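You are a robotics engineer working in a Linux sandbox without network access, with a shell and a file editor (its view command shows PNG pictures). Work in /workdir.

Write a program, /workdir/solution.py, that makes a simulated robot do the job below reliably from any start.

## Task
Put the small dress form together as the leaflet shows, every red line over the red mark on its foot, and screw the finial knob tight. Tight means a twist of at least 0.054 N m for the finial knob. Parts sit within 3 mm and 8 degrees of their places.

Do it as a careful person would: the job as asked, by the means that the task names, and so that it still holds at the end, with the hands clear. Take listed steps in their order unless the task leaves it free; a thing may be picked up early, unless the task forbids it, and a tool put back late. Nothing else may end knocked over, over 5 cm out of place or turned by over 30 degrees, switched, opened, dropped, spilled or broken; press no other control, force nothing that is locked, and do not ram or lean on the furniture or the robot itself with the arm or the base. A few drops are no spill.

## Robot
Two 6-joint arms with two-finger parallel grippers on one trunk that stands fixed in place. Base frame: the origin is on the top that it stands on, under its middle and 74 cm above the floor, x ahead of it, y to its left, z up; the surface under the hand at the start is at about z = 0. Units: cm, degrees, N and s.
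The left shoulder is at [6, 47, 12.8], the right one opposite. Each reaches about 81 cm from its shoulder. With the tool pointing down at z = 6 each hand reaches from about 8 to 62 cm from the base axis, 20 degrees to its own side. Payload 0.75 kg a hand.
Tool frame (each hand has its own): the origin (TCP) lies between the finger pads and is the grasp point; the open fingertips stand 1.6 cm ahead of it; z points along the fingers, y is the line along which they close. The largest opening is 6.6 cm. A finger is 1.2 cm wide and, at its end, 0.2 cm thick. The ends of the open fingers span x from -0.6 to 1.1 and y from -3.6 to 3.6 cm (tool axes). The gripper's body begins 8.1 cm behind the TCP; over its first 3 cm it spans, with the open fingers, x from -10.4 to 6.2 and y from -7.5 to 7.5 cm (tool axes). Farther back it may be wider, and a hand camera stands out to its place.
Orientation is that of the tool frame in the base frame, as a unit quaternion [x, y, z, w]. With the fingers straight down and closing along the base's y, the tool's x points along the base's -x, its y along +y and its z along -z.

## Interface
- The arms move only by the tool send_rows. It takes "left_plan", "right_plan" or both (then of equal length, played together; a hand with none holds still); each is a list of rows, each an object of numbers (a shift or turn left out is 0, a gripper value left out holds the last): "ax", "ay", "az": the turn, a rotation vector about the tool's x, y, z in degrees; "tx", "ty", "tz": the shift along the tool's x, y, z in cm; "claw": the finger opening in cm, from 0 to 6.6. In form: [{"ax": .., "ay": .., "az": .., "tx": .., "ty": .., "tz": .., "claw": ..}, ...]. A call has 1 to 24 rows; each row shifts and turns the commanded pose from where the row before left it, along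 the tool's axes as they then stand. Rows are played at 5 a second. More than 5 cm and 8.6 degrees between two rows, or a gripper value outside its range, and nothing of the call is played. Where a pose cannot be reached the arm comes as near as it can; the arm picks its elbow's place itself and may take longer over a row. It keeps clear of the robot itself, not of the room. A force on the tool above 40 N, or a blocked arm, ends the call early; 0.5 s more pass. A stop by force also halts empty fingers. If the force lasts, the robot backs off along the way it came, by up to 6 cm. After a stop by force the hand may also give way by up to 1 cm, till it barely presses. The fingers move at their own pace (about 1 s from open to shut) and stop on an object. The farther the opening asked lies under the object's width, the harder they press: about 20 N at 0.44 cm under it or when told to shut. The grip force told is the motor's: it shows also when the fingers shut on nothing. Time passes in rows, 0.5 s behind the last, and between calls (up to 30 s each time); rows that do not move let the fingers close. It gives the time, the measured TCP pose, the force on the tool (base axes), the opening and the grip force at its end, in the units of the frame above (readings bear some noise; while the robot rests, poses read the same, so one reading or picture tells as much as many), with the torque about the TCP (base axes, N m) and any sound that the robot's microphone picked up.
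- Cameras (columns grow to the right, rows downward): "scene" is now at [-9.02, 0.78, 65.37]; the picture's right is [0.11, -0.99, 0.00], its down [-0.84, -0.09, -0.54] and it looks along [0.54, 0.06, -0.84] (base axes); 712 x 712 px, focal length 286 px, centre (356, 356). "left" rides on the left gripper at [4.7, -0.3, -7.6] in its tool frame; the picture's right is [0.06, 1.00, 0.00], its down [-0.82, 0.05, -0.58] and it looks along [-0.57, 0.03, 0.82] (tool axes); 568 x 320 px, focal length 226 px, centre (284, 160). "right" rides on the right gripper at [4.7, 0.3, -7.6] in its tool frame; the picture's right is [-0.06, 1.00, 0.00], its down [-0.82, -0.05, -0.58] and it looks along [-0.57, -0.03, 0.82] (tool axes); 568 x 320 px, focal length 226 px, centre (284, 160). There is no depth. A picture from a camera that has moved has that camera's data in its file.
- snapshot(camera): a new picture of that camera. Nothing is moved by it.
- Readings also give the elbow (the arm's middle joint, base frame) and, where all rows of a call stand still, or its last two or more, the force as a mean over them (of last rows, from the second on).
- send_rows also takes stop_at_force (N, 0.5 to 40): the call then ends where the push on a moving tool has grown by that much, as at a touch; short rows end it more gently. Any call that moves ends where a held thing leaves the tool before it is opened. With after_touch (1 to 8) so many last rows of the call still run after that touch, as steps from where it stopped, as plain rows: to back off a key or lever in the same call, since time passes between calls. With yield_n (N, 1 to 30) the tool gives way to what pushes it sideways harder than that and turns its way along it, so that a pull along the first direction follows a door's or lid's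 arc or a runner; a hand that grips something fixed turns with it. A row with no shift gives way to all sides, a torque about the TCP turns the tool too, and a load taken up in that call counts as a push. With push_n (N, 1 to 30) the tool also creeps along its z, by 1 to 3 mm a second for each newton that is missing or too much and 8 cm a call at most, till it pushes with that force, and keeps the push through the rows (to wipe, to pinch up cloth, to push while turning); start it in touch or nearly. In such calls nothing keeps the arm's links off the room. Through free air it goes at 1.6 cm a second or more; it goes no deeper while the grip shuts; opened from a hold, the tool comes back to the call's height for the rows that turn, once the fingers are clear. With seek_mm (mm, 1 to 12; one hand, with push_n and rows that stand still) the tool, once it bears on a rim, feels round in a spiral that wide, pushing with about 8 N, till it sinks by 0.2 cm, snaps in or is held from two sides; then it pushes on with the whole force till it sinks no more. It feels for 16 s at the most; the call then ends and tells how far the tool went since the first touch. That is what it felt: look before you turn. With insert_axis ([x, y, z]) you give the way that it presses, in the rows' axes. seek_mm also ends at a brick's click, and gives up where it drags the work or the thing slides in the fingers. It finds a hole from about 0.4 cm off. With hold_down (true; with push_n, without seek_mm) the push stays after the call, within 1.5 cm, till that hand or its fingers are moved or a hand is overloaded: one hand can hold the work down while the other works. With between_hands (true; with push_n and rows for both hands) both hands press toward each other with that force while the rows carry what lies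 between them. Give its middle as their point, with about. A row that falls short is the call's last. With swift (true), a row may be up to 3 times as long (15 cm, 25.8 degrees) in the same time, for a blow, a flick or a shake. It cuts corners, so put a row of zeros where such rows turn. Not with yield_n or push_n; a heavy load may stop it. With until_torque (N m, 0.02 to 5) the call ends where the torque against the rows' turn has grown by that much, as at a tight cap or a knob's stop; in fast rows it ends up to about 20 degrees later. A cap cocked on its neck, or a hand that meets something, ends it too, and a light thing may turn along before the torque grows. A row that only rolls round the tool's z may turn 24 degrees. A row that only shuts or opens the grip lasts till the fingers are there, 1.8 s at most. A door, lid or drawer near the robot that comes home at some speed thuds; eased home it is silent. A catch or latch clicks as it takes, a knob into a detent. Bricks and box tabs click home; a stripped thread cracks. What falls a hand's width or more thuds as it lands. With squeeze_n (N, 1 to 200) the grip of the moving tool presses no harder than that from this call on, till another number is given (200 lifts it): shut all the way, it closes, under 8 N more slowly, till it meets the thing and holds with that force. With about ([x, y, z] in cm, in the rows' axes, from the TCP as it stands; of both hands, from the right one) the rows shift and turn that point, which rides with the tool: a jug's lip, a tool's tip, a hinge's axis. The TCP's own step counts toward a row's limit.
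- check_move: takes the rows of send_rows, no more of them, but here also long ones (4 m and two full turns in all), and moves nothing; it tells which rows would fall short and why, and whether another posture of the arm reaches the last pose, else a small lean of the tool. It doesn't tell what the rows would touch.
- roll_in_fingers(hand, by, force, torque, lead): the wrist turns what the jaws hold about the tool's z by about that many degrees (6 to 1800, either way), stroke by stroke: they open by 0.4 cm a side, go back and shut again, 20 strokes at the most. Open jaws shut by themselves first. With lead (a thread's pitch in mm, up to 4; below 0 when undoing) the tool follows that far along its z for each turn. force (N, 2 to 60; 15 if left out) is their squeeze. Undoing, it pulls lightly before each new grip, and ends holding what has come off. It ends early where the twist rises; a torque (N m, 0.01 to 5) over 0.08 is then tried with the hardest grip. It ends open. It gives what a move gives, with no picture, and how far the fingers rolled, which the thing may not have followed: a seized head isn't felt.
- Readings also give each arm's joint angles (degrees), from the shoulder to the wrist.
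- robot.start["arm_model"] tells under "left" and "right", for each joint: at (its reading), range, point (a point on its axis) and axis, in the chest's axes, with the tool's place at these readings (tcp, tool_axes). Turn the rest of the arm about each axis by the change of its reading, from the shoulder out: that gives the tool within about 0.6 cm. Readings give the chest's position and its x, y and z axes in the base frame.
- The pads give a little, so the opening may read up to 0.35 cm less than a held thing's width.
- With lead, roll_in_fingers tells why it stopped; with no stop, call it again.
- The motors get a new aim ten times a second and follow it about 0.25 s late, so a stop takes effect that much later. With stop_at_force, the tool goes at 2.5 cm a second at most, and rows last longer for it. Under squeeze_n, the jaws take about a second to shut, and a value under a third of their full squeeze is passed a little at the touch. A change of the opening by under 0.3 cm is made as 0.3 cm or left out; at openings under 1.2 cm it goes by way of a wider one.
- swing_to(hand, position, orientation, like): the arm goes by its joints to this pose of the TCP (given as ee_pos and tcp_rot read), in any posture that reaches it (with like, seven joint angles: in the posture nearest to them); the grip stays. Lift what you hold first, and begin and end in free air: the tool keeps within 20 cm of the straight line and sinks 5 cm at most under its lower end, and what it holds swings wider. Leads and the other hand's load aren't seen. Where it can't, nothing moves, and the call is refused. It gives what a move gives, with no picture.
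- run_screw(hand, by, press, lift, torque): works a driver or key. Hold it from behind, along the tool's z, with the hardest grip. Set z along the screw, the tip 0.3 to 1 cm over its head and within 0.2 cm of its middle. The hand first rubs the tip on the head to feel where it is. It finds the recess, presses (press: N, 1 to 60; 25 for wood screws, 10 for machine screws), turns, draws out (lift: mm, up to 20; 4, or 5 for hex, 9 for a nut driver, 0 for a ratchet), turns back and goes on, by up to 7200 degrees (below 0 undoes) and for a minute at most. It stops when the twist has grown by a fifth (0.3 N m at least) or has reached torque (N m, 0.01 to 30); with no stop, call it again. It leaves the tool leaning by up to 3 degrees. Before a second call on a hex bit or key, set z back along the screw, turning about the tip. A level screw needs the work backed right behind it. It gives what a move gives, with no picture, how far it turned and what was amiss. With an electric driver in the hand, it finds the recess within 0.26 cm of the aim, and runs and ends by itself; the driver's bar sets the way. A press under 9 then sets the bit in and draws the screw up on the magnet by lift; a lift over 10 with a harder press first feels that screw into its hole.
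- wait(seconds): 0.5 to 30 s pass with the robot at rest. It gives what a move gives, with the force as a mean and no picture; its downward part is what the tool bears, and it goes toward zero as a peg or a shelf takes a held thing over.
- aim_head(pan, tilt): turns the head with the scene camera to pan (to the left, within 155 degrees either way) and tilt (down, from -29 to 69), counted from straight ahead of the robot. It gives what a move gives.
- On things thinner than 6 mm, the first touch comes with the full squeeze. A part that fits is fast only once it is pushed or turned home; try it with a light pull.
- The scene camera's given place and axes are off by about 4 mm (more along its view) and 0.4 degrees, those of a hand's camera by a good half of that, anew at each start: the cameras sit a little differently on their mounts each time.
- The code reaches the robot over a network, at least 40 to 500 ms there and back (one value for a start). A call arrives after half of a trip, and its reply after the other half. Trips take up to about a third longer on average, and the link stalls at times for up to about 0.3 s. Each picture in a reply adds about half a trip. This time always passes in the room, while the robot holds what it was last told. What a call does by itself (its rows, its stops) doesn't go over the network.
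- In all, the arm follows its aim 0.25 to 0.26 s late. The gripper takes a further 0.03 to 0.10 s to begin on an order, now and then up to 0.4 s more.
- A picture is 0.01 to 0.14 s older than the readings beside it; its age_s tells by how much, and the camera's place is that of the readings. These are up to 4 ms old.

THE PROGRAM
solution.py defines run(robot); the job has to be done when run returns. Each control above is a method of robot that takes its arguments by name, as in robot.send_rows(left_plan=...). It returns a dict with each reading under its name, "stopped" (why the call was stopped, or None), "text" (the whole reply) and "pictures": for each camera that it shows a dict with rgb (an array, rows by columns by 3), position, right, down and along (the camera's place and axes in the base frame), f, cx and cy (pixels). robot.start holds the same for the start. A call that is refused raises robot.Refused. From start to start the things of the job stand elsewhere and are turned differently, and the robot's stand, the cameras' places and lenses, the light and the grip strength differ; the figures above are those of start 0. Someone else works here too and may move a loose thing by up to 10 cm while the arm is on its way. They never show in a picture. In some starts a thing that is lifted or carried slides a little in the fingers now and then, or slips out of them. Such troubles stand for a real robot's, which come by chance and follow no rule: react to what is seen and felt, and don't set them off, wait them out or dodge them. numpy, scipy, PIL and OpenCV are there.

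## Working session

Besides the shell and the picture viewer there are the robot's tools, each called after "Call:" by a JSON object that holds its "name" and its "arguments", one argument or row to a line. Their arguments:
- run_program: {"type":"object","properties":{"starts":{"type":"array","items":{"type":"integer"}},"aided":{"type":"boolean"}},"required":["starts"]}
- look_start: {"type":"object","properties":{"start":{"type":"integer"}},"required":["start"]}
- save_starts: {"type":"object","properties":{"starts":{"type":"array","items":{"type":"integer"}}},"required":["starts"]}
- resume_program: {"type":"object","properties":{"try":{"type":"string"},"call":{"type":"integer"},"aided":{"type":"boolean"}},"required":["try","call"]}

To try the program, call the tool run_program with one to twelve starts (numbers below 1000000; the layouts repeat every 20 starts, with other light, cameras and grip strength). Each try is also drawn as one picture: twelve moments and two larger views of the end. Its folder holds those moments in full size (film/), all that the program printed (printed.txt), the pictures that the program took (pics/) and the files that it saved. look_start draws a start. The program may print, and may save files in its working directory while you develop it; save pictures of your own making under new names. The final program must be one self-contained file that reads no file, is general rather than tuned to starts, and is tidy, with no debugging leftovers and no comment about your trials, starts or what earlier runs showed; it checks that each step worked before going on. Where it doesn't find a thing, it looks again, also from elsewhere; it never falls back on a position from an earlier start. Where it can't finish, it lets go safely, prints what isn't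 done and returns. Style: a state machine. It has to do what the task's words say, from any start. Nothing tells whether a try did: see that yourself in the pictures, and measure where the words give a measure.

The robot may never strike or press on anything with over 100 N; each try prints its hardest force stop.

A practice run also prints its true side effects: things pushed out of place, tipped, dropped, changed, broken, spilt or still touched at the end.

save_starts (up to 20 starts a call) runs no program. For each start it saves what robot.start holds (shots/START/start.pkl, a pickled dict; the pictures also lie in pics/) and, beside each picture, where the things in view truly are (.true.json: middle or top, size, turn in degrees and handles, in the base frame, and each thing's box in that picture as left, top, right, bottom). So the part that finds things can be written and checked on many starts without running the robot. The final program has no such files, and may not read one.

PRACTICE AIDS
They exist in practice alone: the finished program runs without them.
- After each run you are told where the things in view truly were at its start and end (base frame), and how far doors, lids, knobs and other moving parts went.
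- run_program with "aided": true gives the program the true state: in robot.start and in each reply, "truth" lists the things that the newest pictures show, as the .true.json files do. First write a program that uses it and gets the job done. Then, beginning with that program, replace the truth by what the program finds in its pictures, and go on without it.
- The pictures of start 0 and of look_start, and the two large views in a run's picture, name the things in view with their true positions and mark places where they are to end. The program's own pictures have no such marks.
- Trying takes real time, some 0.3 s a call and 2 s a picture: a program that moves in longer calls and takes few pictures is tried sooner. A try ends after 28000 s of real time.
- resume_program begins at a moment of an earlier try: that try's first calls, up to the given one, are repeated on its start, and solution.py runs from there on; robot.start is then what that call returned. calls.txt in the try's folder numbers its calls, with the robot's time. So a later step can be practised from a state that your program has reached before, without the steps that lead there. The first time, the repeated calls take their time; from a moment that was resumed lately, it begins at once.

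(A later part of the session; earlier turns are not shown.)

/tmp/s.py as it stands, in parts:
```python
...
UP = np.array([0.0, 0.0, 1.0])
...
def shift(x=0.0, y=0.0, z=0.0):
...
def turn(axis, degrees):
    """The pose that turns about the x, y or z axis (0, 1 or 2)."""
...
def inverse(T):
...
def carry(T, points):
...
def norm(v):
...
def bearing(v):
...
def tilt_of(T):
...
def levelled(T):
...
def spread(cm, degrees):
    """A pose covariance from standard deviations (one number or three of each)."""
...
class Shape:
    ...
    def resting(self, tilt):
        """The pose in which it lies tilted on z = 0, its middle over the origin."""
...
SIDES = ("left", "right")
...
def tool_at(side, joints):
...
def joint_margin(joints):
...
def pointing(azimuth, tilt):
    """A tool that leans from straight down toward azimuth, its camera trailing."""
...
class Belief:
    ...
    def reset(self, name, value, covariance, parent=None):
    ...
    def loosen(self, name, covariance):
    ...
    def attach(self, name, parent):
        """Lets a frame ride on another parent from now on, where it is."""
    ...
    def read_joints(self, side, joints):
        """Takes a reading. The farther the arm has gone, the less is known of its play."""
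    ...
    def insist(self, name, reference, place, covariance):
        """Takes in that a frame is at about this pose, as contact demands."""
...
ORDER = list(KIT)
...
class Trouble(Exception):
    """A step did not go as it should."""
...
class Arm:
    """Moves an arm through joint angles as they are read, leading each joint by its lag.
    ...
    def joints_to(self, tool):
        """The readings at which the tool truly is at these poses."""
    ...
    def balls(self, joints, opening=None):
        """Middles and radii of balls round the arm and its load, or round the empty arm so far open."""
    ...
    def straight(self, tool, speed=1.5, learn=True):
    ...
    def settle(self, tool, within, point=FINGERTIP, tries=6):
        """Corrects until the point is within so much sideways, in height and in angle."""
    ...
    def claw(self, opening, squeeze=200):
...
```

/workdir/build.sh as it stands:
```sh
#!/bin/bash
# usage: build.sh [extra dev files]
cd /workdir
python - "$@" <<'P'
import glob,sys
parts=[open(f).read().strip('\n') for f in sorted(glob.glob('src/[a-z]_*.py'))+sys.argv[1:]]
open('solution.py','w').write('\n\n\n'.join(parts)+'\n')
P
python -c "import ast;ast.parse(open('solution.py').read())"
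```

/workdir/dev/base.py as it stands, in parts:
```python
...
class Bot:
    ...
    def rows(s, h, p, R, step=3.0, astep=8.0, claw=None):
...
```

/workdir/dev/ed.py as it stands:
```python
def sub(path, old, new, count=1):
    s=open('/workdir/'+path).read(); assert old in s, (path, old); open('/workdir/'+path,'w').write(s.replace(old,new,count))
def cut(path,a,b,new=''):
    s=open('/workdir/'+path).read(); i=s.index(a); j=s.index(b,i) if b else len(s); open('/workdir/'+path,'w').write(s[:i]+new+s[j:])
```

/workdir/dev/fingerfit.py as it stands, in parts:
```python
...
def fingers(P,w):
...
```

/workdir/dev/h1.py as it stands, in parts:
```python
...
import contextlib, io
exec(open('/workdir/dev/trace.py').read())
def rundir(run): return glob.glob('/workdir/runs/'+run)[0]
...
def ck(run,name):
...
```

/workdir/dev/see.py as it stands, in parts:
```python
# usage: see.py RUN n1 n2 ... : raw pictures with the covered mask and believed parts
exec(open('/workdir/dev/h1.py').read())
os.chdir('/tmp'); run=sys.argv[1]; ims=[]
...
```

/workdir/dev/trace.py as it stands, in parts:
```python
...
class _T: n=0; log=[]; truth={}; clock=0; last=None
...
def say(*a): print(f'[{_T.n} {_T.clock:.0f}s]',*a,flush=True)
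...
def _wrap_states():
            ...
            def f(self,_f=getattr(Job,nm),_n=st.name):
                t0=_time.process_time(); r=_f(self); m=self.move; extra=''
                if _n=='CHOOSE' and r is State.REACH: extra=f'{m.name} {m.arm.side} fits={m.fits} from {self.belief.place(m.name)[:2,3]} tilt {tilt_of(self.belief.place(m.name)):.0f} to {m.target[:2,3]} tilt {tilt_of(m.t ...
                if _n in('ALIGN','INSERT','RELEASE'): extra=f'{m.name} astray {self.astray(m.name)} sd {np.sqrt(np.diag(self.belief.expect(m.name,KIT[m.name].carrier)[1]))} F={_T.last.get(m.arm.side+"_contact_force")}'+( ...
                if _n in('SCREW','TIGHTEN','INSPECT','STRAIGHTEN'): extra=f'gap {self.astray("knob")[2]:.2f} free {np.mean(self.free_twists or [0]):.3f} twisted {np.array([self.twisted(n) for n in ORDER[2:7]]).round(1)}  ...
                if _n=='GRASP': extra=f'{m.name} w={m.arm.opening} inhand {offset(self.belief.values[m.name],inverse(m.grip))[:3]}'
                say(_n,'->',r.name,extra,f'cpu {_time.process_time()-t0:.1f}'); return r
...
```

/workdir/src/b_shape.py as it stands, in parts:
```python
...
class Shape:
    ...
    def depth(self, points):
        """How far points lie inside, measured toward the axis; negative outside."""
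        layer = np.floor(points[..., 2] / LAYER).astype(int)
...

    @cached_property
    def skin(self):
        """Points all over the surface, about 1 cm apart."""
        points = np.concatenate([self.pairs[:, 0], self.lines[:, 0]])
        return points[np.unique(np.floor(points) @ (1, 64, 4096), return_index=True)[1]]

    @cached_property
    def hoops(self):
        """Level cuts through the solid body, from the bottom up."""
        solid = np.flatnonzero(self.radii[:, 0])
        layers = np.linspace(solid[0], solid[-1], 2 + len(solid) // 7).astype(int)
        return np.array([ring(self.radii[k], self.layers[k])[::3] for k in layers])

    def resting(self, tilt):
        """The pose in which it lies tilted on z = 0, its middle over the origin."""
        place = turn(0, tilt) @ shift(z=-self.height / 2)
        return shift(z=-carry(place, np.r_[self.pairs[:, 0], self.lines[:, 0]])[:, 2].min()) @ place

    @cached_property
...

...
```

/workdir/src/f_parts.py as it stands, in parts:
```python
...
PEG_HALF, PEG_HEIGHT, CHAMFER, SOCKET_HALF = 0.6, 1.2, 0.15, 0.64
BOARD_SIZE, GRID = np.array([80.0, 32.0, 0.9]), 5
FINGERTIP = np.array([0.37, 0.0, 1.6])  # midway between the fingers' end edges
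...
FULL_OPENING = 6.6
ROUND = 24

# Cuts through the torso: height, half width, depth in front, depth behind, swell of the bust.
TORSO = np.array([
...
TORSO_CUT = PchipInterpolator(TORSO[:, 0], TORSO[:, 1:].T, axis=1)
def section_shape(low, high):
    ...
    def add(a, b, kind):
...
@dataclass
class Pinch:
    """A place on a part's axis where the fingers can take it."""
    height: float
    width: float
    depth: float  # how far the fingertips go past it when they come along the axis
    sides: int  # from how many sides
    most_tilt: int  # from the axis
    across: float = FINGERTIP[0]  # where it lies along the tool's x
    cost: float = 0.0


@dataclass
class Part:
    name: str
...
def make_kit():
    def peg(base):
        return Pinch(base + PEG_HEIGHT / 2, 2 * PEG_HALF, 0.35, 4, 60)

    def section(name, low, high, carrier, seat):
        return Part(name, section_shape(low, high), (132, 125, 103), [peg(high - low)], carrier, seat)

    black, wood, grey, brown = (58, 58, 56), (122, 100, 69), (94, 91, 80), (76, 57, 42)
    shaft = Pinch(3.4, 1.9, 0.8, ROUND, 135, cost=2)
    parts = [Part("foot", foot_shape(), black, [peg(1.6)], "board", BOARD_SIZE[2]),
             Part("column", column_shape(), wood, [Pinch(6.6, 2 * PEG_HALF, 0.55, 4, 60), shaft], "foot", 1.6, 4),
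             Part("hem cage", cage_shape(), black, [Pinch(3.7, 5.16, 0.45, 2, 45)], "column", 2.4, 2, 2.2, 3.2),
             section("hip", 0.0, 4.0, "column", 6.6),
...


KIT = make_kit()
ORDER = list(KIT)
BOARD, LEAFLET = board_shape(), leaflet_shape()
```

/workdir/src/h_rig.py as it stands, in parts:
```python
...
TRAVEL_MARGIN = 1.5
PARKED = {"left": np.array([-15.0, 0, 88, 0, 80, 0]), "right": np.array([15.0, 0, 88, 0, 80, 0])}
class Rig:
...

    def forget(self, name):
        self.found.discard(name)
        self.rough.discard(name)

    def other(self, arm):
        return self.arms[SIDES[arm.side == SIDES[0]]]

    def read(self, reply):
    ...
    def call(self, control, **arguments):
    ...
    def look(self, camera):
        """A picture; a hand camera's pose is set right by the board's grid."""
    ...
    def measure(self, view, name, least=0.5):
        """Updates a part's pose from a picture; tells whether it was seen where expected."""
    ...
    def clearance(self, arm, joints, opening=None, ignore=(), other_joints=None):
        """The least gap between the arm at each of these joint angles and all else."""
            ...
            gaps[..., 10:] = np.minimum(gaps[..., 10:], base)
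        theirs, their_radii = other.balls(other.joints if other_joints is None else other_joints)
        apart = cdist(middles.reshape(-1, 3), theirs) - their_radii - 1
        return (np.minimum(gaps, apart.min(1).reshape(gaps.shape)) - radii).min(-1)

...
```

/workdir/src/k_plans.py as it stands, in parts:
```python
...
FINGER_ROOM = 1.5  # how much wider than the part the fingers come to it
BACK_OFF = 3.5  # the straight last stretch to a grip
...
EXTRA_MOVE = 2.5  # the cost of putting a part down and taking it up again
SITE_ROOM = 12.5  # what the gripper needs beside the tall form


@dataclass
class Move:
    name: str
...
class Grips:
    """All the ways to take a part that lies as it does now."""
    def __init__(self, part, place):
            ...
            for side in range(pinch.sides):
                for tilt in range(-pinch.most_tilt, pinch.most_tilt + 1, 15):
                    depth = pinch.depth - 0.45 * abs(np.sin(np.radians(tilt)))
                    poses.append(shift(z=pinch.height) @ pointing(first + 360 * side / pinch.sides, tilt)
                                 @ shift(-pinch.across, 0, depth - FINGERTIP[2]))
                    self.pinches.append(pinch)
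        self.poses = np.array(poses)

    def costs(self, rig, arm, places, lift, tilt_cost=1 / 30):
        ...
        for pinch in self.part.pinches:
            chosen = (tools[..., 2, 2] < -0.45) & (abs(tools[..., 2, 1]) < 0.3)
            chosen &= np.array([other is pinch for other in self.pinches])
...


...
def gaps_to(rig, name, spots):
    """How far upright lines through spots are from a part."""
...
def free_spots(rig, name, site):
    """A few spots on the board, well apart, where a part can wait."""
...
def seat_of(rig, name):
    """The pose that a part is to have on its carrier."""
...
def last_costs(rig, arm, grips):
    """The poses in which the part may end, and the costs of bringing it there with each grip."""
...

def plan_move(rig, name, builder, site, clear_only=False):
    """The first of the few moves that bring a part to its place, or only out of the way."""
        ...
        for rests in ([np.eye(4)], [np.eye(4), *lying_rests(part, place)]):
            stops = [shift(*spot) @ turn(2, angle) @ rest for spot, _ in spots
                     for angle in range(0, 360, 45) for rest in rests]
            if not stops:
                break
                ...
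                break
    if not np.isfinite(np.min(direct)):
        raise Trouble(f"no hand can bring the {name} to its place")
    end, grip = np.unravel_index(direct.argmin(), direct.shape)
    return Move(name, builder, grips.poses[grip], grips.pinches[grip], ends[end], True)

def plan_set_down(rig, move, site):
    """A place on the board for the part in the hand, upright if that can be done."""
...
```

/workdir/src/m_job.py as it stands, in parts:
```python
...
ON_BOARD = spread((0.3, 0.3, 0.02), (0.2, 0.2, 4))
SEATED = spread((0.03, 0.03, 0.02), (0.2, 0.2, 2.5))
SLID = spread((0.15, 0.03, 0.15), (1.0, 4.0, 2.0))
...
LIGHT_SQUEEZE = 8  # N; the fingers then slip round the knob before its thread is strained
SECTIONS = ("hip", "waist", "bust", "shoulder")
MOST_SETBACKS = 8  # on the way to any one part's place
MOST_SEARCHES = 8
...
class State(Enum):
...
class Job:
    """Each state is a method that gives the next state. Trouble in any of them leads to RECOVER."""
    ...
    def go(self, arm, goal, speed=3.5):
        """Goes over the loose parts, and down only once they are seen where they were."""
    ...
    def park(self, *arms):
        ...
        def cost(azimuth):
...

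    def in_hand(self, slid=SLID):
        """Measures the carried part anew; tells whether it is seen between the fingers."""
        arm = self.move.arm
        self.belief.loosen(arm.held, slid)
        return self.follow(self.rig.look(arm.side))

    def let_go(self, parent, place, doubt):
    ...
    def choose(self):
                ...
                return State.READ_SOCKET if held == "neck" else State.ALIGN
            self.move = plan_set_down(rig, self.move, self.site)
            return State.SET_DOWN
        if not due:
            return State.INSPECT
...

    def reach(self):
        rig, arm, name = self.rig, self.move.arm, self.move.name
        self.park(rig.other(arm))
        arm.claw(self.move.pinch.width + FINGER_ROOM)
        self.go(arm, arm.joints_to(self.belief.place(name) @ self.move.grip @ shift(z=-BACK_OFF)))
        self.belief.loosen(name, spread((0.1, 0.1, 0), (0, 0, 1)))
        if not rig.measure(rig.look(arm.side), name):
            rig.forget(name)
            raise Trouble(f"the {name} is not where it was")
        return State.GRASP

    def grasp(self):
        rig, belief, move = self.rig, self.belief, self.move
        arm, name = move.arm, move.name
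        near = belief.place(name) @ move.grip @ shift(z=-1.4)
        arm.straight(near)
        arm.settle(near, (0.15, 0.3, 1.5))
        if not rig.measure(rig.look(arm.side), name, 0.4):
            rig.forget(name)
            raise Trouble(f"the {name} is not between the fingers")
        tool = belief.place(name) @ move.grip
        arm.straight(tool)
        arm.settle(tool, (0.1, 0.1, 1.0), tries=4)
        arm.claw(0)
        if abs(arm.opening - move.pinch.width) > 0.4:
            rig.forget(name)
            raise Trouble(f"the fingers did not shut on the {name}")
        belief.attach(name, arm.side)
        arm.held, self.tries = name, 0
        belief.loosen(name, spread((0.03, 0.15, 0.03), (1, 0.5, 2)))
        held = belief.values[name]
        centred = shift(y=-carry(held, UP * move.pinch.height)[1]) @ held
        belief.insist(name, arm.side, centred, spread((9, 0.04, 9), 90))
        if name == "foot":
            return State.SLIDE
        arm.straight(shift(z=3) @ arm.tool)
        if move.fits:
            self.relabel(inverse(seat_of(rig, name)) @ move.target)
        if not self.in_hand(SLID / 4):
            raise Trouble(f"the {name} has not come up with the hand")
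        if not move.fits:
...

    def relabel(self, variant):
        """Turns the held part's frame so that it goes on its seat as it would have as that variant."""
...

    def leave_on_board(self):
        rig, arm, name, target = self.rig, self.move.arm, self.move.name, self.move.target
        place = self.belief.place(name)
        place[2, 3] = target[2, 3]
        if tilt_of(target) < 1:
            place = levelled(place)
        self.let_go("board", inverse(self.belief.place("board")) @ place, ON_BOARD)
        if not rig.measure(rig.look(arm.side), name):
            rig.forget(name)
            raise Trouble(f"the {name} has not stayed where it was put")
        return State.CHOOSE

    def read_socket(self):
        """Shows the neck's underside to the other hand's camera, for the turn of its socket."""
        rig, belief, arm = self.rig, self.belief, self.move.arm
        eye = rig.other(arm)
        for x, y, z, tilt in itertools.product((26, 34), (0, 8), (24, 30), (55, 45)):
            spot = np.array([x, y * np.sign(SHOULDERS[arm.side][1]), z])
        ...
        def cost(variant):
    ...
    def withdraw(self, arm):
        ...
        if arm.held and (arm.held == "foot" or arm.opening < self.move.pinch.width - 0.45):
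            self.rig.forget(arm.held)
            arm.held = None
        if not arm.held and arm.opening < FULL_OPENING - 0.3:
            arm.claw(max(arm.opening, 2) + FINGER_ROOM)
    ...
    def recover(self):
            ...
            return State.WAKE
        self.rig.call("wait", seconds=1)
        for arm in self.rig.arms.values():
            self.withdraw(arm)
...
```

```bash
cd /workdir; python - <<'E'
exec(open('dev/ed.py').read())
F='src/f_parts.py'
sub(F,'''    most_tilt: int  # from the axis
''','''    most_tilt: int  # from the axis
    from_below: bool = False
''')
sub(F,'''        return Pinch(base + PEG_HEIGHT / 2, 2 * PEG_HALF, 0.35, 4, 60)

    def section(name, low, high, carrier, seat):
        return Part(name, section_shape(low, high), (132, 125, 103), [peg(high - low)], carrier, seat)
''','''        return Pinch(base + PEG_HEIGHT / 2, 2 * PEG_HALF, 0.35, 4, 75)

    def section(name, low, high, carrier, seat):
        body = Pinch(0.7, TORSO_CUT([low, low + 1.5])[1:3].sum(0).max(), 0.8, 2, 45, from_below=True)
        return Part(name, section_shape(low, high), (132, 125, 103), [peg(high - low), body], carrier, seat)
''')
sub(F,'''    shaft = Pinch(3.4, 1.9, 0.8, ROUND, 135, cost=2)
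''','''    shaft = Pinch(3.4, 1.9, 0.8, ROUND, 135, cost=2)
    plate, hem = Pinch(3.7, 5.16, 0.45, 2, 45), Pinch(0.1, 5.9, 1.0, 2, 30, from_below=True)
''')
sub(F,'[Pinch(3.7, 5.16, 0.45, 2, 45)]','[plate, hem]')
K='src/k_plans.py'
sub(K,'''                    poses.append(shift(z=pinch.height) @ pointing(first + 360 * side / pinch.sides, tilt)
                                 @ shift(-pinch.across, 0, depth - FINGERTIP[2]))''','''                    way = pointing(first + 360 * side / pinch.sides, tilt + 180 * pinch.from_below)
                    poses.append(shift(z=pinch.height) @ way @ shift(-pinch.across, 0, depth - FINGERTIP[2]))''')
sub(K,'''(abs(tools[..., 2, 1]) < 0.3)''','''(abs(tools[..., 2, 1]) < (0.65 if pinch.from_below else 0.3))''')
sub(K,'''SITE_ROOM = 12.5  # what the gripper needs beside the tall form
''','''SITE_ROOM = 12.5  # what the gripper needs beside the tall form
LEAN = 20  # a section that is let go with this tilt rocks on to its underside
''')
sub(K,'''    if not np.isfinite(np.min(direct)):
        raise Trouble(f"no hand can bring the {name} to its place")
''','''    if not np.isfinite(np.min(direct)):
        return plan_righting(rig, grips, here, site)
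''')
cut(K,'def plan_set_down(',None,'''def stops_at(spots, rests):
    return [shift(*spot) @ turn(2, angle) @ rest for spot, _ in spots for angle in range(0, 360, 45) for rest in rests]


def plan_righting(rig, grips, here, site):
    """The first move for a part that has fallen over: to be stood up leaning, or to be handed over."""
    part, arms = grips.part, list(rig.arms.values())
    stops = stops_at(free_spots(rig, part.name, site), leaning_rests(part))
    if stops:
        totals = np.array([first + grips.costs(rig, arm, stops, 3) for first, arm in zip(here, arms)])
        if np.isfinite(totals.min()):
            hand, stop, grip = np.unravel_index(totals.argmin(), totals.shape)
            return Move(part.name, arms[hand], grips.poses[grip], grips.pinches[grip], stops[stop], False)
    totals = np.where([pinch.from_below for pinch in grips.pinches], here, np.inf)
    if not np.isfinite(totals.min()):
        raise Trouble(f"no hand can bring the {part.name} to its place")
    hand, grip = np.unravel_index(totals.argmin(), totals.shape)
    return Move(part.name, arms[hand], grips.poses[grip], grips.pinches[grip], rig.belief.place(part.name), False)


def plan_hand_over(rig, move, site):
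    """The joint angles at which a part held from below is held out, and the other hand's grip on its top."""
    giver, taker = move.arm, rig.other(move.arm)
    part, held = KIT[move.name], rig.belief.values[move.name]
    spots = free_spots(rig, move.name, site)
    if not spots:
        raise Trouble(f"there is no room to turn the {move.name} over")
    grips = Grips(part, np.eye(4))
    standing = grips.costs(rig, taker, stops_at(spots, [np.eye(4)]), 3).min(0)
    tools = np.array([shift(*spot) @ shift(z=z) @ pointing(azimuth, tilt) @ turn(2, roll)
                      for spot, _ in spots for z in (15, 21, 28) for azimuth in range(0, 360, 30)
                      for tilt in (45, 60, 75, 90) for roll in (0, 180)])
    joints = giver.joints_to(tools)
    free = joint_margin(joints) > 4
    free[free] = rig.clearance(giver, joints[free], other_joints=PARKED[taker.side]) > TRAVEL_MARGIN
    tools, joints = tools[free], joints[free]
    costs = grips.costs(rig, taker, tools @ held, 0) + standing
    costs += (tools[:, 2, 3] / 8 + 4 / joint_margin(joints) + abs(joints[:, 3]) / 100)[:, None]
    for k in np.argsort(costs, None)[:np.isfinite(costs).sum()]:
        meeting, grip = np.unravel_index(k, costs.shape)
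        tool, pinch = tools[meeting] @ held @ grips.poses[grip], grips.pinches[grip]
        taking = taker.joints_to(np.array([tool, tool @ shift(z=-BACK_OFF)]))
        if rig.clearance(taker, taking, pinch.width + FINGER_ROOM, [move.name], joints[meeting]).min() > 0.3:
            return joints[meeting], Move(move.name, taker, grips.poses[grip], pinch, None, False)
    raise Trouble(f"the hands cannot meet to turn the {move.name} over")


def plan_set_down(rig, move, site):
    """A place on the board for the part in the hand, upright if that can be done."""
    part, place = KIT[move.name], rig.belief.place(move.name)
    grips = Grips(part, place)
    grips.poses, grips.pinches = inverse(rig.belief.values[move.name])[None], [move.pinch]
    spots = free_spots(rig, move.name, site)
    fallen = lying_rests(part, place) + [part.shape.resting(tilt) for tilt in part.shape.rests]
    for rests in ([np.eye(4)], leaning_rests(part), fallen):
        stops = stops_at(spots, rests)
        costs = grips.costs(rig, move.arm, stops, 3)[:, 0] if stops else [np.inf]
        if np.isfinite(np.min(costs)):
            return Move(move.name, move.arm, grips.poses[0], move.pinch, stops[np.argmin(costs)], False)
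    raise Trouble(f"there is no room to put the {move.name} down")


def leaning_rests(part):
    return [part.shape.resting(tilt) for tilt in (-LEAN, LEAN) if part.name in SECTIONS]


def lying_rests(part, place):
    """A round part on its side, with the same side up as now."""
    if part.pinches[-1].sides != ROUND:
        return []
    tilt = min(part.shape.rests, key=lambda tilt: abs(tilt - 90))
    rot = turn(1, -tilt) @ turn(2, -bearing(place[2, :2]))
    skin = carry(rot, part.shape.skin)
    return [shift(-skin[:, 0].mean(), 0, -skin[:, 2].min()) @ rot]
''')
sub(K,'''            stops = [shift(*spot) @ turn(2, angle) @ rest for spot, _ in spots
                     for angle in range(0, 360, 45) for rest in rests]
''','''            stops = stops_at(spots, rests)
''')
sub('src/m_job.py','''SECTIONS = ("hip", "waist", "bust", "shoulder")
''','')
sub(F,'''ORDER = list(KIT)
''','''ORDER = list(KIT)
SECTIONS = ("hip", "waist", "bust", "shoulder")
''')
R='src/h_rig.py'
sub(R,'''        theirs, their_radii = other.balls(other.joints if other_joints is None else other_joints)
        apart''','''        theirs, their_radii = other.balls(other.joints if other_joints is None else other_joints,
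                                          other.opening if other.held in ignore else None)
        apart''')
sub(R,'''    def forget(self, name):
        self.found.discard(name)
        self.rough.discard(name)
''','''    def forget(self, name):
        """Takes a part to be lost, unless a hand holds it."""
        if all(arm.held != name for arm in self.arms.values()):
            self.found.discard(name)
            self.rough.discard(name)
''')
J='src/m_job.py'
cut(J,'    def reach(self):','    def relabel(','''    def reach(self):
        self.park(self.rig.other(self.move.arm))
        self.approach(self.move)
        return State.GRASP

    def grasp(self):
        move = self.move
        arm, name = move.arm, move.name
        self.shut_on(move)
        if name == "foot":
            return State.SLIDE
        arm.straight(shift(z=3) @ arm.tool)
        if move.fits:
            self.relabel(inverse(seat_of(self.rig, name)) @ move.target)
        if not self.in_hand(SLID / 4):
            raise Trouble(f"the {name} has not come up with the hand")
        if move.pinch.from_below:
            return State.HAND_OVER
        if not move.fits:
            return State.SET_DOWN
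        return State.READ_SOCKET if name == "neck" else State.ALIGN

    def hand_over(self):
        """Turns over a part that lay upside down: the other hand takes it by its top."""
        giver, room = self.move.arm, self.move.pinch.width + FINGER_ROOM
        meeting, taking = plan_hand_over(self.rig, self.move, self.site)
        self.go(giver, meeting, 2.5)
        self.in_hand()
        self.approach(taking)
        self.shut_on(taking)
        self.move, giver.held = taking, None
        giver.claw(room)
        giver.straight(giver.tool @ shift(z=-BACK_OFF - 1))
        self.park(giver)
        if not self.in_hand():
            raise Trouble(f"the {taking.name} has not gone over to the other hand")
        self.move = plan_set_down(self.rig, taking, self.site)
        return State.SET_DOWN

''')
sub(J,'''    def in_hand(self, slid=SLID):
        """Measures the carried part anew; tells whether it is seen between the fingers."""
        arm = self.move.arm
        self.belief.loosen(arm.held, slid)
''','''    def approach(self, move):
        """Brings the open fingers before a part and measures it."""
        rig, arm, name = self.rig, move.arm, move.name
        arm.claw(move.pinch.width + FINGER_ROOM)
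        self.go(arm, arm.joints_to(self.belief.place(name) @ move.grip @ shift(z=-BACK_OFF)))
        self.belief.loosen(name, spread((0.1, 0.1, 0), (0, 0, 1)))
        if not rig.measure(rig.look(arm.side), name):
            rig.forget(name)
            raise Trouble(f"the {name} is not where it was")

    def shut_on(self, move):
        rig, belief, arm, name = self.rig, self.belief, move.arm, move.name
        near = belief.place(name) @ move.grip @ shift(z=-1.4)
        arm.straight(near)
        arm.settle(near, (0.15, 0.3, 1.5))
        if not rig.measure(rig.look(arm.side), name, 0.4):
            rig.forget(name)
            raise Trouble(f"the {name} is not between the fingers")
        tool = belief.place(name) @ move.grip
        arm.straight(tool)
        arm.settle(tool, (0.1, 0.1, 1.0), tries=4)
        arm.claw(0)
        if abs(arm.opening - move.pinch.width) > 0.4:
            rig.forget(name)
            raise Trouble(f"the fingers did not shut on the {name}")
        belief.attach(name, arm.side)
        arm.held, self.tries = name, 0
        belief.loosen(name, spread((0.03, 0.15, 0.03), (1, 0.5, 2)))
        held = belief.values[name]
        centred = shift(y=-carry(held, UP * move.pinch.height)[1]) @ held
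        belief.insist(name, arm.side, centred, spread((9, 0.04, 9), 90))

    def in_hand(self, slid=SLID):
        """Measures the carried part anew; tells whether it is seen between the fingers."""
        arm = self.move.arm
        self.belief.loosen(arm.held, slid)
''')
sub(J,'''    WAKE, SURVEY, SWEEP, EXAMINE, CHECK_FORM, CHOOSE, REACH, GRASP, SLIDE, SET_DOWN, READ_SOCKET, ALIGN, \\
        INSERT, RELEASE, SCREW, TIGHTEN, INSPECT, STRAIGHTEN, RECOVER, LEAVE, DONE = range(21)''','''    WAKE, SURVEY, SWEEP, EXAMINE, CHECK_FORM, CHOOSE, REACH, GRASP, HAND_OVER, SLIDE, SET_DOWN, READ_SOCKET, \\
        ALIGN, INSERT, RELEASE, SCREW, TIGHTEN, INSPECT, STRAIGHTEN, RECOVER, LEAVE, DONE = range(22)''')
sub(J,'''            self.move = plan_set_down(rig, self.move, self.site)
            return State.SET_DOWN
        if not due:''','''            if self.move.pinch.from_below and self.tries < 3:
                return State.HAND_OVER
            self.move = plan_set_down(rig, self.move, self.site)
            return State.SET_DOWN
        if not due:''')
sub(J,'''        place[2, 3] = target[2, 3]
        if tilt_of(target) < 1:
            place = levelled(place)
''','''        place[2, 3] = target[2, 3]
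        if tilt_of(target) < LEAN + 1:
            place = levelled(place)
            place[2, 3] = self.belief.place("board")[2, 3] + BOARD_SIZE[2]
''')
sub(J,'''            self.rig.forget(arm.held)
            arm.held = None
        if not arm.held and''','''            name, arm.held = arm.held, None
            self.rig.forget(name)
        if not arm.held and''')
sub(J,'''        self.rig.call("wait", seconds=1)
        for arm in self.rig.arms.values():''','''        self.rig.call("wait", seconds=1)
        for arm in sorted(self.rig.arms.values(), key=lambda arm: bool(arm.held)):''')
E
cat dev/load.py; ls runs/020_start62/ck | head -60 | tr '\n' ' '
```

```text
import glob, json, pickle, os, sys, time
for _f in sorted(glob.glob('/workdir/src/[a-y]_*.py')): exec(compile(open(_f).read(), _f, 'exec'))
sys.path.insert(0,'/workdir/dev')
from mont import mont
np.set_printoptions(precision=2, suppress=True, linewidth=200)
def loadpic(path):
    p=json.load(open(path[:-4]+'.json')); p['rgb']=cv2.imread(path)[:,:,::-1].copy(); return p
COL=[(0,255,0),(255,255,0),(0,255,255),(255,0,255),(255,255,255)]
def draw(view,marksets,box=None,z=3,flip=True,sup=None):
    H,W=view.rgb.shape[:2]
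    if box is None:
        uv=np.vstack([view.project(m.points) for m in marksets]); lo=uv.min(0)-12; hi=uv.max(0)+12
        box=(int(max(lo[0],0)),int(max(lo[1],0)),int(min(hi[0],W)),int(min(hi[1],H)))
    if z>20: z=z/max(box[2]-box[0],box[3]-box[1])
    im=(255*np.clip(view.rgb[box[1]:box[3],box[0]:box[2]]/255.,0,1)**0.7).astype(np.uint8)
    im=cv2.resize(im,None,fx=z,fy=z,interpolation=cv2.INTER_CUBIC)
    for j,m in enumerate(marksets):
        for i,(p,k) in enumerate(zip((view.project(m.points)-box[:2]+.5)*z-.5,m.kinds)):
            c=COL[k] if sup is None or sup[j][i]>0.3 else (255,0,0)
            cv2.circle(im,(int(round(p[0])),int(round(p[1]))),1,c,-1)
    return np.ascontiguousarray(im[::-1,::-1]) if flip else im
def short(n): return {'dress form foot':'foot','turned column':'column','hem cage':'cage','finial knob':'knob','dress form work board':'board','dress form leaflet':'leaflet'}.get(n,n.split()[0])
def truth_of(start):
    tr={}
    for f in sorted(glob.glob(f'/workdir/shots/{start}/pics/*.true.json')):
        j=json.load(open(f))
        for t in (j if isinstance(j,list) else j['things']): tr[short(t['name'])]=t
    return tr
0000_WAKE.pkl 0010_SURVEY.pkl 0011_CHOOSE.pkl 0011_EXAMINE.pkl 0013_CHOOSE.pkl 0013_EXAMINE.pkl 0015_CHOOSE.pkl 0015_EXAMINE.pkl 0017_CHOOSE.pkl 0017_EXAMINE.pkl 0021_CHOOSE.pkl 0021_EXAMINE.pkl 0023_CHOOSE.pkl 0023_EXAMINE.pkl 0025_CHOOSE.pkl 0025_EXAMINE.pkl 0027_CHOOSE.pkl 0027_EXAMINE.pkl 0029_CHOOSE.pkl 0029_EXAMINE.pkl 0031_CHOOSE.pkl 0031_REACH.pkl 0037_GRASP.pkl 0043_SLIDE.pkl 0051_CHOOSE.pkl 0051_REACH.pkl 0055_GRASP.pkl 0062_ALIGN.pkl 0078_INSERT.pkl 0082_RELEASE.pkl 0086_CHOOSE.pkl 0086_REACH.pkl 0093_GRASP.pkl 0099_SET_DOWN.pkl 0110_CHOOSE.pkl 0110_REACH.pkl 0116_GRASP.pkl 0122_ALIGN.pkl 0136_INSERT.pkl 0140_RELEASE.pkl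 0144_CHOOSE.pkl 0144_REACH.pkl 0149_GRASP.pkl 0156_SET_DOWN.pkl 0161_RECOVER.pkl 0163_SURVEY.pkl 0167_CHOOSE.pkl 0167_EXAMINE.pkl 0169_CHECK_FORM.pkl 0169_CHOOSE.pkl 0172_CHOOSE.pkl 0172_REACH.pkl 0175_GRASP.pkl 0184_ALIGN.pkl 0192_INSERT.pkl 0196_RELEASE.pkl 0200_CHOOSE.pkl 0200_REACH.pkl 0207_GRASP.pkl 0214_ALIGN.pkl 
```

```bash
cd /workdir; python - <<'E'
exec(open('dev/ed.py').read())
K='src/k_plans.py'
cut(K,'''                for tilt in range(-pinch.most_tilt''','''                    self.pinches.append(pinch)''','''                for tilt in np.arange(-pinch.most_tilt, pinch.most_tilt + 1, 15) + 180 * pinch.from_below:
                    slant = np.sin(np.radians(tilt))
                    poses.append(turn(2, first + 360 * side / pinch.sides)
                                 @ shift(0.3 * slant * abs(slant), 0, pinch.height) @ pointing(0, tilt)
                                 @ shift(-pinch.across, 0, pinch.depth - 0.45 * abs(slant) - FINGERTIP[2]))
''')
E
cat > dev/falltest.py <<'E'
# can a part that has fallen anywhere in any posture be planned back to its seat?
exec(open('/workdir/dev/h1.py').read())
import collections
names=sys.argv[1].split(','); N=int(sys.argv[2]); rng=np.random.default_rng(1)
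for name in names:
  name=name.replace('_',' '); part=KIT[name]
  for tilt in [t for t in part.shape.rests if t<=180 or part.symmetry<2]:
    res=collections.Counter(); bad=[]; t0=time.time()
    for trial in range(N):
        job=ck('020_start62','0051_CHOOSE'); rig=job.rig; B=rig.belief
        for s in SIDES: B.read_joints(s,PARKED[s])
        rig.built=['foot']
        for n in ORDER[1:ORDER.index(name)]: B.reset(n,shift(z=KIT[n].seat),SEATED,KIT[n].carrier); rig.built.append(n)
        while True:
            p=np.array([rng.uniform(22,50),rng.uniform(-30,30),0.9]); 
            if all(gaps_to(rig,o,p[None])[0]>part.radius+0.2 for o in rig.loose-{name}): break
        B.reset(name,inverse(B.place('board'))@shift(*p)@turn(2,rng.uniform(0,360))@part.shape.resting(tilt),ON_BOARD,'board')
        steps=''
        try:
            for _ in range(5):
                m=plan_move(rig,name,job.builder,job.site)
                if m.fits: steps+='F'; break
                if m.pinch.from_below:
                    B.reset(name,inverse(m.grip),SLID,m.arm.side); m.arm.held=name; m.arm.opening=m.pinch.width
                    q,t=plan_hand_over(rig,m,job.site); m.arm.held=None; t.arm.held=name; B.reset(name,inverse(t.grip),SLID,t.arm.side)
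                    steps+=f'H{180-tilt_of(tool_at(m.arm.side,q)):.0f}/{180-tilt_of(t.grip):.0f}'; m=plan_set_down(rig,t,job.site); t.arm.held=None
                T=m.target; steps+='S' if tilt_of(T)<1 else 'L' if tilt_of(T)<25 else 'Y'
                if tilt_of(T)<25: T=levelled(T); T[2,3]=0.9
                B.reset(name,inverse(B.place('board'))@T,ON_BOARD,'board')
        except Trouble as e: steps+='!'+str(e)[:14]; bad.append(f'{p[0]:.0f},{p[1]:.0f}({norm((p-job.site[:3,3])[:2]):.0f})')
        res[steps]+=1
    print(name,tilt,dict(res),' '.join(bad),f'{(time.time()-t0)/N:.1f}s',flush=True)
E
(python dev/falltest.py hem_cage,hip,waist,column 12 > /tmp/f1.txt 2>&1 &) ; python dev/falltest.py bust,shoulder,neck,knob 12 > /tmp/f2.txt 2>&1; cat /tmp/f1.txt /tmp/f2.txt | cut -c1-220
```

```text
hem cage 0 {'F': 12}  0.1s
hem cage 95 {'!no hand can br': 12} 29,-5(16) 40,-7(22) 40,-4(20) 27,30(19) 29,-26(37) 26,-7(19) 41,-3(19) 32,-3(15) 25,-18(29) 38,28(20) 41,0(17) 26,0(11) 0.2s
hem cage 180 {'H89/30SF': 1, 'H89/45SF': 9, 'H92/45SSF': 2}  0.5s
hip 0 {'F': 5, 'SF': 7}  0.2s
hip 92 {'SF': 11, 'F': 1}  0.2s
hip 149 {'H89/45SSF': 6, 'H89/45SF': 3, 'H92/30SSF': 2, '!no hand can br': 1} 49,-9(29) 0.9s
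hip 180 {'H89/45SF': 6, 'H89/45SSF': 4, 'H92/30SSF': 2}  0.9s
hip 209 {'H92/30SSF': 2, 'H89/30SF': 1, 'H89/45SSF': 5, 'H89/45SF': 4}  1.0s
hip 267 {'F': 3, '!no hand can br': 3, 'SF': 6} 33,2(10) 44,9(17) 48,-21(37) 0.3s
waist 0 {'F': 5, 'SF': 7}  0.2s
waist 98 {'SF': 8, 'LF': 3, '!no hand can br': 1} 44,0(20) 0.3s
waist 143 {'H89/15SF': 1, 'H92/45SF': 2, '!no hand can br': 2, 'H92/30SSF': 3, 'H89/45SF': 4} 48,8(20) 32,-25(36) 0.8s
waist 180 {'H92/45SF': 2, 'H89/45SF': 8, 'H92/30SSF': 1, 'H92/30SF': 1}  0.8s
waist 219 {'H89/30SF': 1, '!no hand can br': 4, 'H89/45SF': 3, 'H92/45SF': 2, 'H92/30SF': 1, 'H92/30SSF': 1} 45,26(23) 37,6(11) 42,22(17) 46,-4(24) 0.7s
waist 257 {'F': 2, 'SF': 5, '!no hand can br': 4, 'LSF': 1} 44,-11(27) 46,-2(23) 46,-7(25) 43,12(15) 0.3s
column 0 {'SF': 3, 'F': 9}  0.4s
column 94 {'YF': 5, 'SF': 6, 'F': 1}  1.7s
column 180 {'YF': 3, 'YSF': 9}  2.7s
bust 0 {'F': 5, 'SF': 7}  0.2s
bust 71 {'SF': 9, 'F': 2, 'LF': 1}  0.2s
bust 119 {'!no hand can br': 5, 'LSF': 1, 'SF': 3, 'LF': 3} 41,-19(33) 40,-4(20) 42,-22(36) 28,-13(24) 49,16(22) 0.4s
bust 152 {'H92/45SF': 2, 'H89/45SF': 7, 'H92/30SF': 2, 'H92/30SSF': 1}  0.9s
bust 180 {'H89/45SF': 6, 'H92/30SSF': 3, 'H92/30SF': 3}  1.0s
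bust 212 {'H89/45SF': 10, 'H92/45SF': 2}  0.9s
bust 276 {'F': 5, 'LSF': 1, 'SF': 5, 'LF': 1}  0.3s
shoulder 0 {'SF': 7, 'F': 5}  0.2s
shoulder 113 {'SF': 6, '!no hand can br': 6} 45,-27(42) 45,25(22) 26,-3(15) 28,-9(20) 48,19(22) 28,-1(13) 0.3s
shoulder 180 {'H92/30SSF': 5, 'H89/45SF': 6, 'H89/30SSF': 1}  1.0s
shoulder 244 {'SF': 4, 'LSF': 3, 'F': 1, '!no hand can br': 4} 48,-21(37) 49,-14(33) 49,16(22) 42,18(16) 0.4s
neck 0 {'F': 4, 'SF': 8}  0.7s
neck 91 {'SF': 9, 'YSF': 3}  1.6s
neck 138 {'YSF': 12}  3.0s
neck 180 {'YSF': 11, '!no hand can br': 1} 34,-30(41) 3.0s
knob 0 {'SF': 7, 'F': 5}  0.8s
knob 89 {'YSF': 7, 'SF': 5}  2.5s
knob 106 {'SF': 6, 'YSF': 6}  2.3s
knob 129 {'YSF': 12}  3.4s
```

```bash
cd /workdir; python - <<'E'
exec(open('dev/ed.py').read())
F='src/f_parts.py'
cut(F,'class Pinch:','@dataclass\nclass Part','''class Pinch:
    """A place on a part's axis where the fingers can take it."""
    height: float
    width: float
    depth: float  # how far the fingertips go past it when they come straight at it
    sides: int  # at how many turns of the hand
    most_tilt: int  # from straight
    way: int = FROM_ABOVE
    across: float = FINGERTIP[0]  # where it lies along the tool's x
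    cost: float = 0.0


''')
sub(F,'''ROUND = 24
''','''ROUND = 24
FROM_ABOVE, FROM_FRONT, FROM_BELOW, FROM_BEHIND = 0, 90, 180, 270  # turns about a part's x axis
''')
cut(F,'''        return Pinch(base + PEG_HEIGHT / 2''','''    black, wood''','''        return Pinch(base + PEG_HEIGHT / 2, 2 * PEG_HALF, 0.35, 4, 60)

    def end_to_end(length, depth, most_tilt):
        return [Pinch(length / 2, length, depth, 2, most_tilt, way) for way in (FROM_FRONT, FROM_BEHIND)]

    def section(name, low, high, carrier, seat):
        height = high - low
        body = Pinch(0.7, TORSO_CUT([low, low + 1.5])[1:3].sum(0).max(), 0.8, 2, 45, FROM_BELOW)
        ends = end_to_end(height + PEG_HEIGHT, 0.4, 30) if name == "shoulder" else end_to_end(height, -0.85, 15)
        return Part(name, section_shape(low, high), (132, 125, 103), [peg(height), body, *ends], carrier, seat)

''')
sub(F,'''    plate, hem = Pinch(3.7, 5.16, 0.45, 2, 45), Pinch(0.1, 5.9, 1.0, 2, 30, from_below=True)
''','''    cage = [Pinch(3.7, 5.16, 0.45, 2, 45), Pinch(0.1, 5.9, 1.0, 2, 30, FROM_BELOW), *end_to_end(4.2, -1.4, 15)]
''')
sub(F,'[plate, hem]','cage')
K='src/k_plans.py'
cut(K,'''                for tilt in np.arange(-pinch.most_tilt''','''                    self.pinches.append(pinch)''','''                for tilt in range(-pinch.most_tilt, pinch.most_tilt + 1, 15):
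                    slant = np.sin(np.radians(tilt))
                    poses.append(shift(z=pinch.height) @ turn(0, pinch.way) @ turn(2, first + 360 * side / pinch.sides)
                                 @ shift(0.3 * slant * abs(slant)) @ pointing(0, tilt)
                                 @ shift(-pinch.across, 0, pinch.depth - 0.45 * abs(slant) - FINGERTIP[2]))
''')
sub(K,'''            chosen = (tools[..., 2, 2] < -0.45) & (abs(tools[..., 2, 1]) < (0.65 if pinch.from_below else 0.3))
''','''            chosen = (tools[..., 2, 2] < -0.45) & ((abs(tools[..., 2, 1]) < 0.3) | (pinch.way != FROM_ABOVE))
''')
sub(K,'''LEAN = 20  # a section that is let go with this tilt rocks on to its underside
''','')
sub(K,'''    return [part.shape.resting(tilt) for tilt in (-LEAN, LEAN) if part.name in SECTIONS]''','''    """Tilted poses from which a broad part rocks on to its underside when it is let go."""
    tilt = min(part.shape.tipping - 10, 40)
    return [part.shape.resting(sign * tilt) for sign in (1, -1) if part.pinches[-1].way == FROM_BEHIND]''')
sub(K,'[pinch.from_below for pinch in grips.pinches]','[pinch.way == FROM_BELOW for pinch in grips.pinches]')
B='src/b_shape.py'
cut(B,'''    @cached_property
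    def rests(self):''','''    @cached_property
    def drums''','''    @cached_property
    def centre_heights(self):
        """How high its centre of mass is when it lies tilted about x, for each whole degree."""
        centre = UP * np.average(self.layers, weights=(self.radii ** 2).sum(1))
        return np.array([carry(self.resting(tilt), centre)[2] for tilt in range(360)])

    @cached_property
    def rests(self):
        """The tilts about x at which it stays lying, upright first."""
        lowest = np.min([np.roll(self.centre_heights, k) for k in range(-8, 9)], axis=0)
        return np.flatnonzero(self.centre_heights <= lowest)

    @cached_property
    def tipping(self):
        """The least tilt about x at which it falls over."""
        return min((np.diff(heights) < 0).argmax() for heights in (self.centre_heights, self.centre_heights[::-1]))

''')
J='src/m_job.py'
sub(J,'if move.pinch.from_below:','if move.pinch.way == FROM_BELOW:')
sub(J,'if self.move.pinch.from_below and','if self.move.pinch.way == FROM_BELOW and')
cut(J,'    def leave_on_board(self):','    def read_socket','''    def leave_on_board(self):
        rig, arm, name, target = self.rig, self.move.arm, self.move.name, self.move.target
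        board = self.belief.place("board")
        place = self.belief.place(name)
        place[2, 3] = target[2, 3]
        if tilt_of(target) < 45:
            place = levelled(place)
            place[2, 3] = board[2, 3] + BOARD_SIZE[2]
        self.let_go("board", inverse(board) @ place, ON_BOARD)
        if 1 < tilt_of(target) < 45:
            rig.rough.add(name)
        elif not rig.measure(rig.look(arm.side), name):
            rig.forget(name)
            raise Trouble(f"the {name} has not stayed where it was put")
        return State.CHOOSE

''')
sub('dev/falltest.py','m.pinch.from_below','m.pinch.way==FROM_BELOW')
sub('dev/falltest.py',"'L' if tilt_of(T)<25","('L' if m.pinch.way==0 else 'E') if tilt_of(T)<45")
sub('dev/falltest.py',"if tilt_of(T)<25:","if tilt_of(T)<45:")
sub('dev/falltest.py',"if t<=180 or part.symmetry<2]","if (t<=180 or part.symmetry<2) and (len(sys.argv)<4 or abs(abs(t-180)-90)<35)]")
E
python - <<'E'
exec(open('/workdir/dev/load.py').read())
print({n:p.shape.tipping for n,p in KIT.items()})
E
(python dev/falltest.py hem_cage,hip,waist 16 s > /tmp/f1.txt 2>&1 &) ; python dev/falltest.py bust,shoulder 16 s > /tmp/f2.txt 2>&1; sleep 5; cat /tmp/f1.txt /tmp/f2.txt | cut -c1-220
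```

```text
{'foot': np.int64(82), 'column': np.int64(28), 'hem cage': np.int64(38), 'hip': np.int64(52), 'waist': np.int64(57), 'bust': np.int64(39), 'shoulder': np.int64(57), 'neck': np.int64(49), 'knob': np.int64(59)}
hem cage 95 {'ESF': 5, 'EF': 10, '!no hand can br': 1} 47,-2(23) 0.3s
hip 92 {'SF': 13, 'F': 3}  0.2s
hip 267 {'ESF': 3, 'SF': 6, 'F': 6, '!no hand can br': 1} 49,2(23) 0.3s
waist 98 {'EF': 4, 'SF': 12}  0.4s
waist 257 {'SF': 9, '!no hand can br': 1, 'ESF': 2, 'F': 2, 'EF': 2} 49,-3(25) 0.3s
bust 71 {'SF': 10, 'EF': 1, 'F': 4, '!no hand can br': 1} 49,1(24) 0.3s
bust 119 {'H92/45SF': 4, 'SF': 5, 'EF': 5, '!no hand can br': 2} 41,-19(33) 46,14(18) 0.5s
bust 276 {'F': 8, 'SF': 6, '!no hand can br': 1, 'EF': 1} 49,16(22) 0.3s
shoulder 113 {'SF': 11, 'ESF': 1, 'EF': 4}  0.4s
shoulder 244 {'F': 2, 'SF': 2, '!no hand can br': 12} 30,-24(35) 40,6(13) 26,-7(18) 24,-17(28) 31,-29(40) 24,-24(36) 43,-10(26) 33,-10(21) 34,-25(37) 35,-24(36) 41,12(13) 23,-26(38) 0.4s
```

```bash
cd /workdir; python - <<'E'
exec(open('dev/ed.py').read())
F='src/f_parts.py'
sub(F,'''    def end_to_end(length, depth, most_tilt):
        return [Pinch(length / 2, length, depth, 2, most_tilt, way) for way in (FROM_FRONT, FROM_BEHIND)]''','''    def end_to_end(length, depth):
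        return [Pinch(length / 2, length, depth, 2, 45, way) for way in (FROM_FRONT, FROM_BEHIND)]''')
sub(F,'end_to_end(height + PEG_HEIGHT, 0.4, 30) if name == "shoulder" else end_to_end(height, -0.85, 15)','end_to_end(height + PEG_HEIGHT, 0.15) if name == "shoulder" else end_to_end(height, -0.85)')
sub(F,'end_to_end(4.2, -1.4, 15)','end_to_end(4.2, -1.4)')
K='src/k_plans.py'
cut(K,'def plan_move(','def plan_hand_over(','''def stops_at(spots, rests):
    return [shift(*spot) @ turn(2, angle) @ rest for spot, _ in spots for angle in range(0, 360, 45) for rest in rests]


def plan_move(rig, name, builder, site, clear_only=False):
    """The first of the few moves that bring a part to its place, or only out of the way."""
    part, place = KIT[name], rig.belief.place(name)
    grips = Grips(part, place)
    arms = [builder, rig.other(builder)]
    ends, end_costs = last_costs(rig, builder, grips) if not clear_only else (None, None)
    here = [grips.costs(rig, arm, [place], 3)[0] for arm in arms]
    direct = np.inf if clear_only else here[0] + end_costs
    spots = free_spots(rig, name, site) if np.min(direct) > 2 * EXTRA_MOVE else []
    for rests in ([np.eye(4)], [np.eye(4), *leaning_rests(part), *lying_rests(part, place)]) if spots else ():
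        stops = stops_at(spots, rests)
        tilts, numbers = np.array(list(map(tilt_of, stops))), np.arange(len(stops))
        tolls = EXTRA_MOVE + np.repeat([toll for _, toll in spots], len(stops) // len(spots)) + (tilts > 1)
        putting = [grips.costs(rig, arm, stops, 3) for arm in arms]
        taking = [cost[numbers - numbers % len(rests) * (tilts < 45)] for cost in putting]
        if clear_only:
            onward = np.where(tilts < 45, np.minimum(taking[0].min(1), 2 * EXTRA_MOVE), np.inf)
        else:
            onward = (taking[0] + end_costs.min(0)).min(1)
        for _ in range(2):
            leaving = [(cost + (tolls + onward)[:, None]).min(0) for cost in putting]
            onward = np.min([onward] + [(cost + rest).min(1) for cost, rest in zip(taking, leaving)], axis=0)
        totals = np.array([first + cost + (tolls + onward)[:, None] for first, cost in zip(here, putting)])
        if totals.min() < np.min(direct):
            hand, stop, grip = np.unravel_index(totals.argmin(), totals.shape)
            return Move(name, arms[hand], grips.poses[grip], grips.pinches[grip], stops[stop], False)
        if np.isfinite(np.min(direct)):
            break
    if np.isfinite(np.min(direct)):
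        end, grip = np.unravel_index(direct.argmin(), direct.shape)
        return Move(name, builder, grips.poses[grip], grips.pinches[grip], ends[end], True)
    from_below = np.where([pinch.way == FROM_BELOW for pinch in grips.pinches], here, np.inf)
    if np.isfinite(from_below.min()):
        hand, grip = np.unravel_index(from_below.argmin(), from_below.shape)
        return Move(name, arms[hand], grips.poses[grip], grips.pinches[grip], place, False)
    raise Trouble(f"no hand can bring the {name} to its place")


''')
sub(K,'''    """A round part on its side, with the same side up as now."""
    if part.pinches[-1].sides != ROUND:
        return []
''','''    """Poses of a part on its side. A round one has the same side up as now."""
    if part.pinches[-1].sides != ROUND:
        return [part.shape.resting(tilt) for tilt in part.shape.rests if abs(abs(tilt - 180) - 90) < 30]
''')
sub(K,'''    fallen = lying_rests(part, place) + [part.shape.resting(tilt) for tilt in part.shape.rests]
    for rests in ([np.eye(4)], leaning_rests(part), fallen):''','''    upturned = [part.shape.resting(tilt) for tilt in part.shape.rests if abs(tilt - 180) < 45]
    for rests in ([np.eye(4)], leaning_rests(part), lying_rests(part, place), upturned):''')
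E
(python dev/falltest.py hem_cage,hip,waist 16 s > /tmp/f1.txt 2>&1 &) ; python dev/falltest.py bust,shoulder 16 s > /tmp/f2.txt 2>&1; sleep 5; cat /tmp/f1.txt /tmp/f2.txt | cut -c1-220
```

```text
hem cage 95 {'EF': 15, 'YEF': 1}  0.4s
hip 92 {'SF': 13, 'F': 3}  0.2s
hip 267 {'EF': 4, 'SF': 6, 'F': 6}  0.3s
waist 98 {'EF': 4, 'SF': 12}  0.4s
waist 257 {'SF': 9, 'EF': 5, 'F': 2}  0.4s
bust 71 {'SF': 10, 'YF': 2, 'F': 4}  0.3s
bust 119 {'YF': 11, 'SF': 5}  0.7s
bust 276 {'F': 8, 'SF': 6, 'YF': 2}  0.3s
shoulder 113 {'SF': 11, 'EF': 5}  0.4s
shoulder 244 {'F': 2, 'SF': 2, 'EF': 12}  0.6s
```

```bash
cd /workdir; cat > dev/drop.py <<'E'
# dev only: opens the fingers once per part while it is carried, to practise the recovery
MAX_CALLS=2000
_DROPS=set(ORDER[1:]); _rng=np.random.default_rng()
_send0=Arm.send
def _send(self,rows,**o):
    if self.held in _DROPS and len(rows)>11 and 'tx' in rows[0] and _rng.random()<0.7:
        _DROPS.discard(self.held); k=int(_rng.integers(4,len(rows)-4)); rows=[dict(r) for r in rows[:k+3]]
        rows[k]['claw']=6.6
        _send0(self,rows); z=self.tool[2,3]; self.rig.call('wait',seconds=1); self.claw(0); self.command=None
        say('  DROPPED',self.held,f'from z={z:.0f}'); _T.dropped=self.held
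        raise Trouble('practice drop')
    return _send0(self,rows,**o)
Arm.send=_send
_survey0=Job.survey
def _survey(self):
    r=_survey0(self); n=getattr(_T,'dropped',None)
    if n and n in _T.truth: t=_T.truth[n]; say('  LANDED',n,t['centre'],'tilt',t['tilt'],'yaw',t['yaw']); _T.dropped=None
    return r
Job.survey=_survey
E
python - <<'E'
exec(open('/workdir/dev/ed.py').read())
sub('dev/trace.py',"fits={m.fits} from","way={m.pinch.way} fits={m.fits} from")
E
./build.sh dev/trace.py dev/x7.py dev/drop.py
```

```text
(no output)
```

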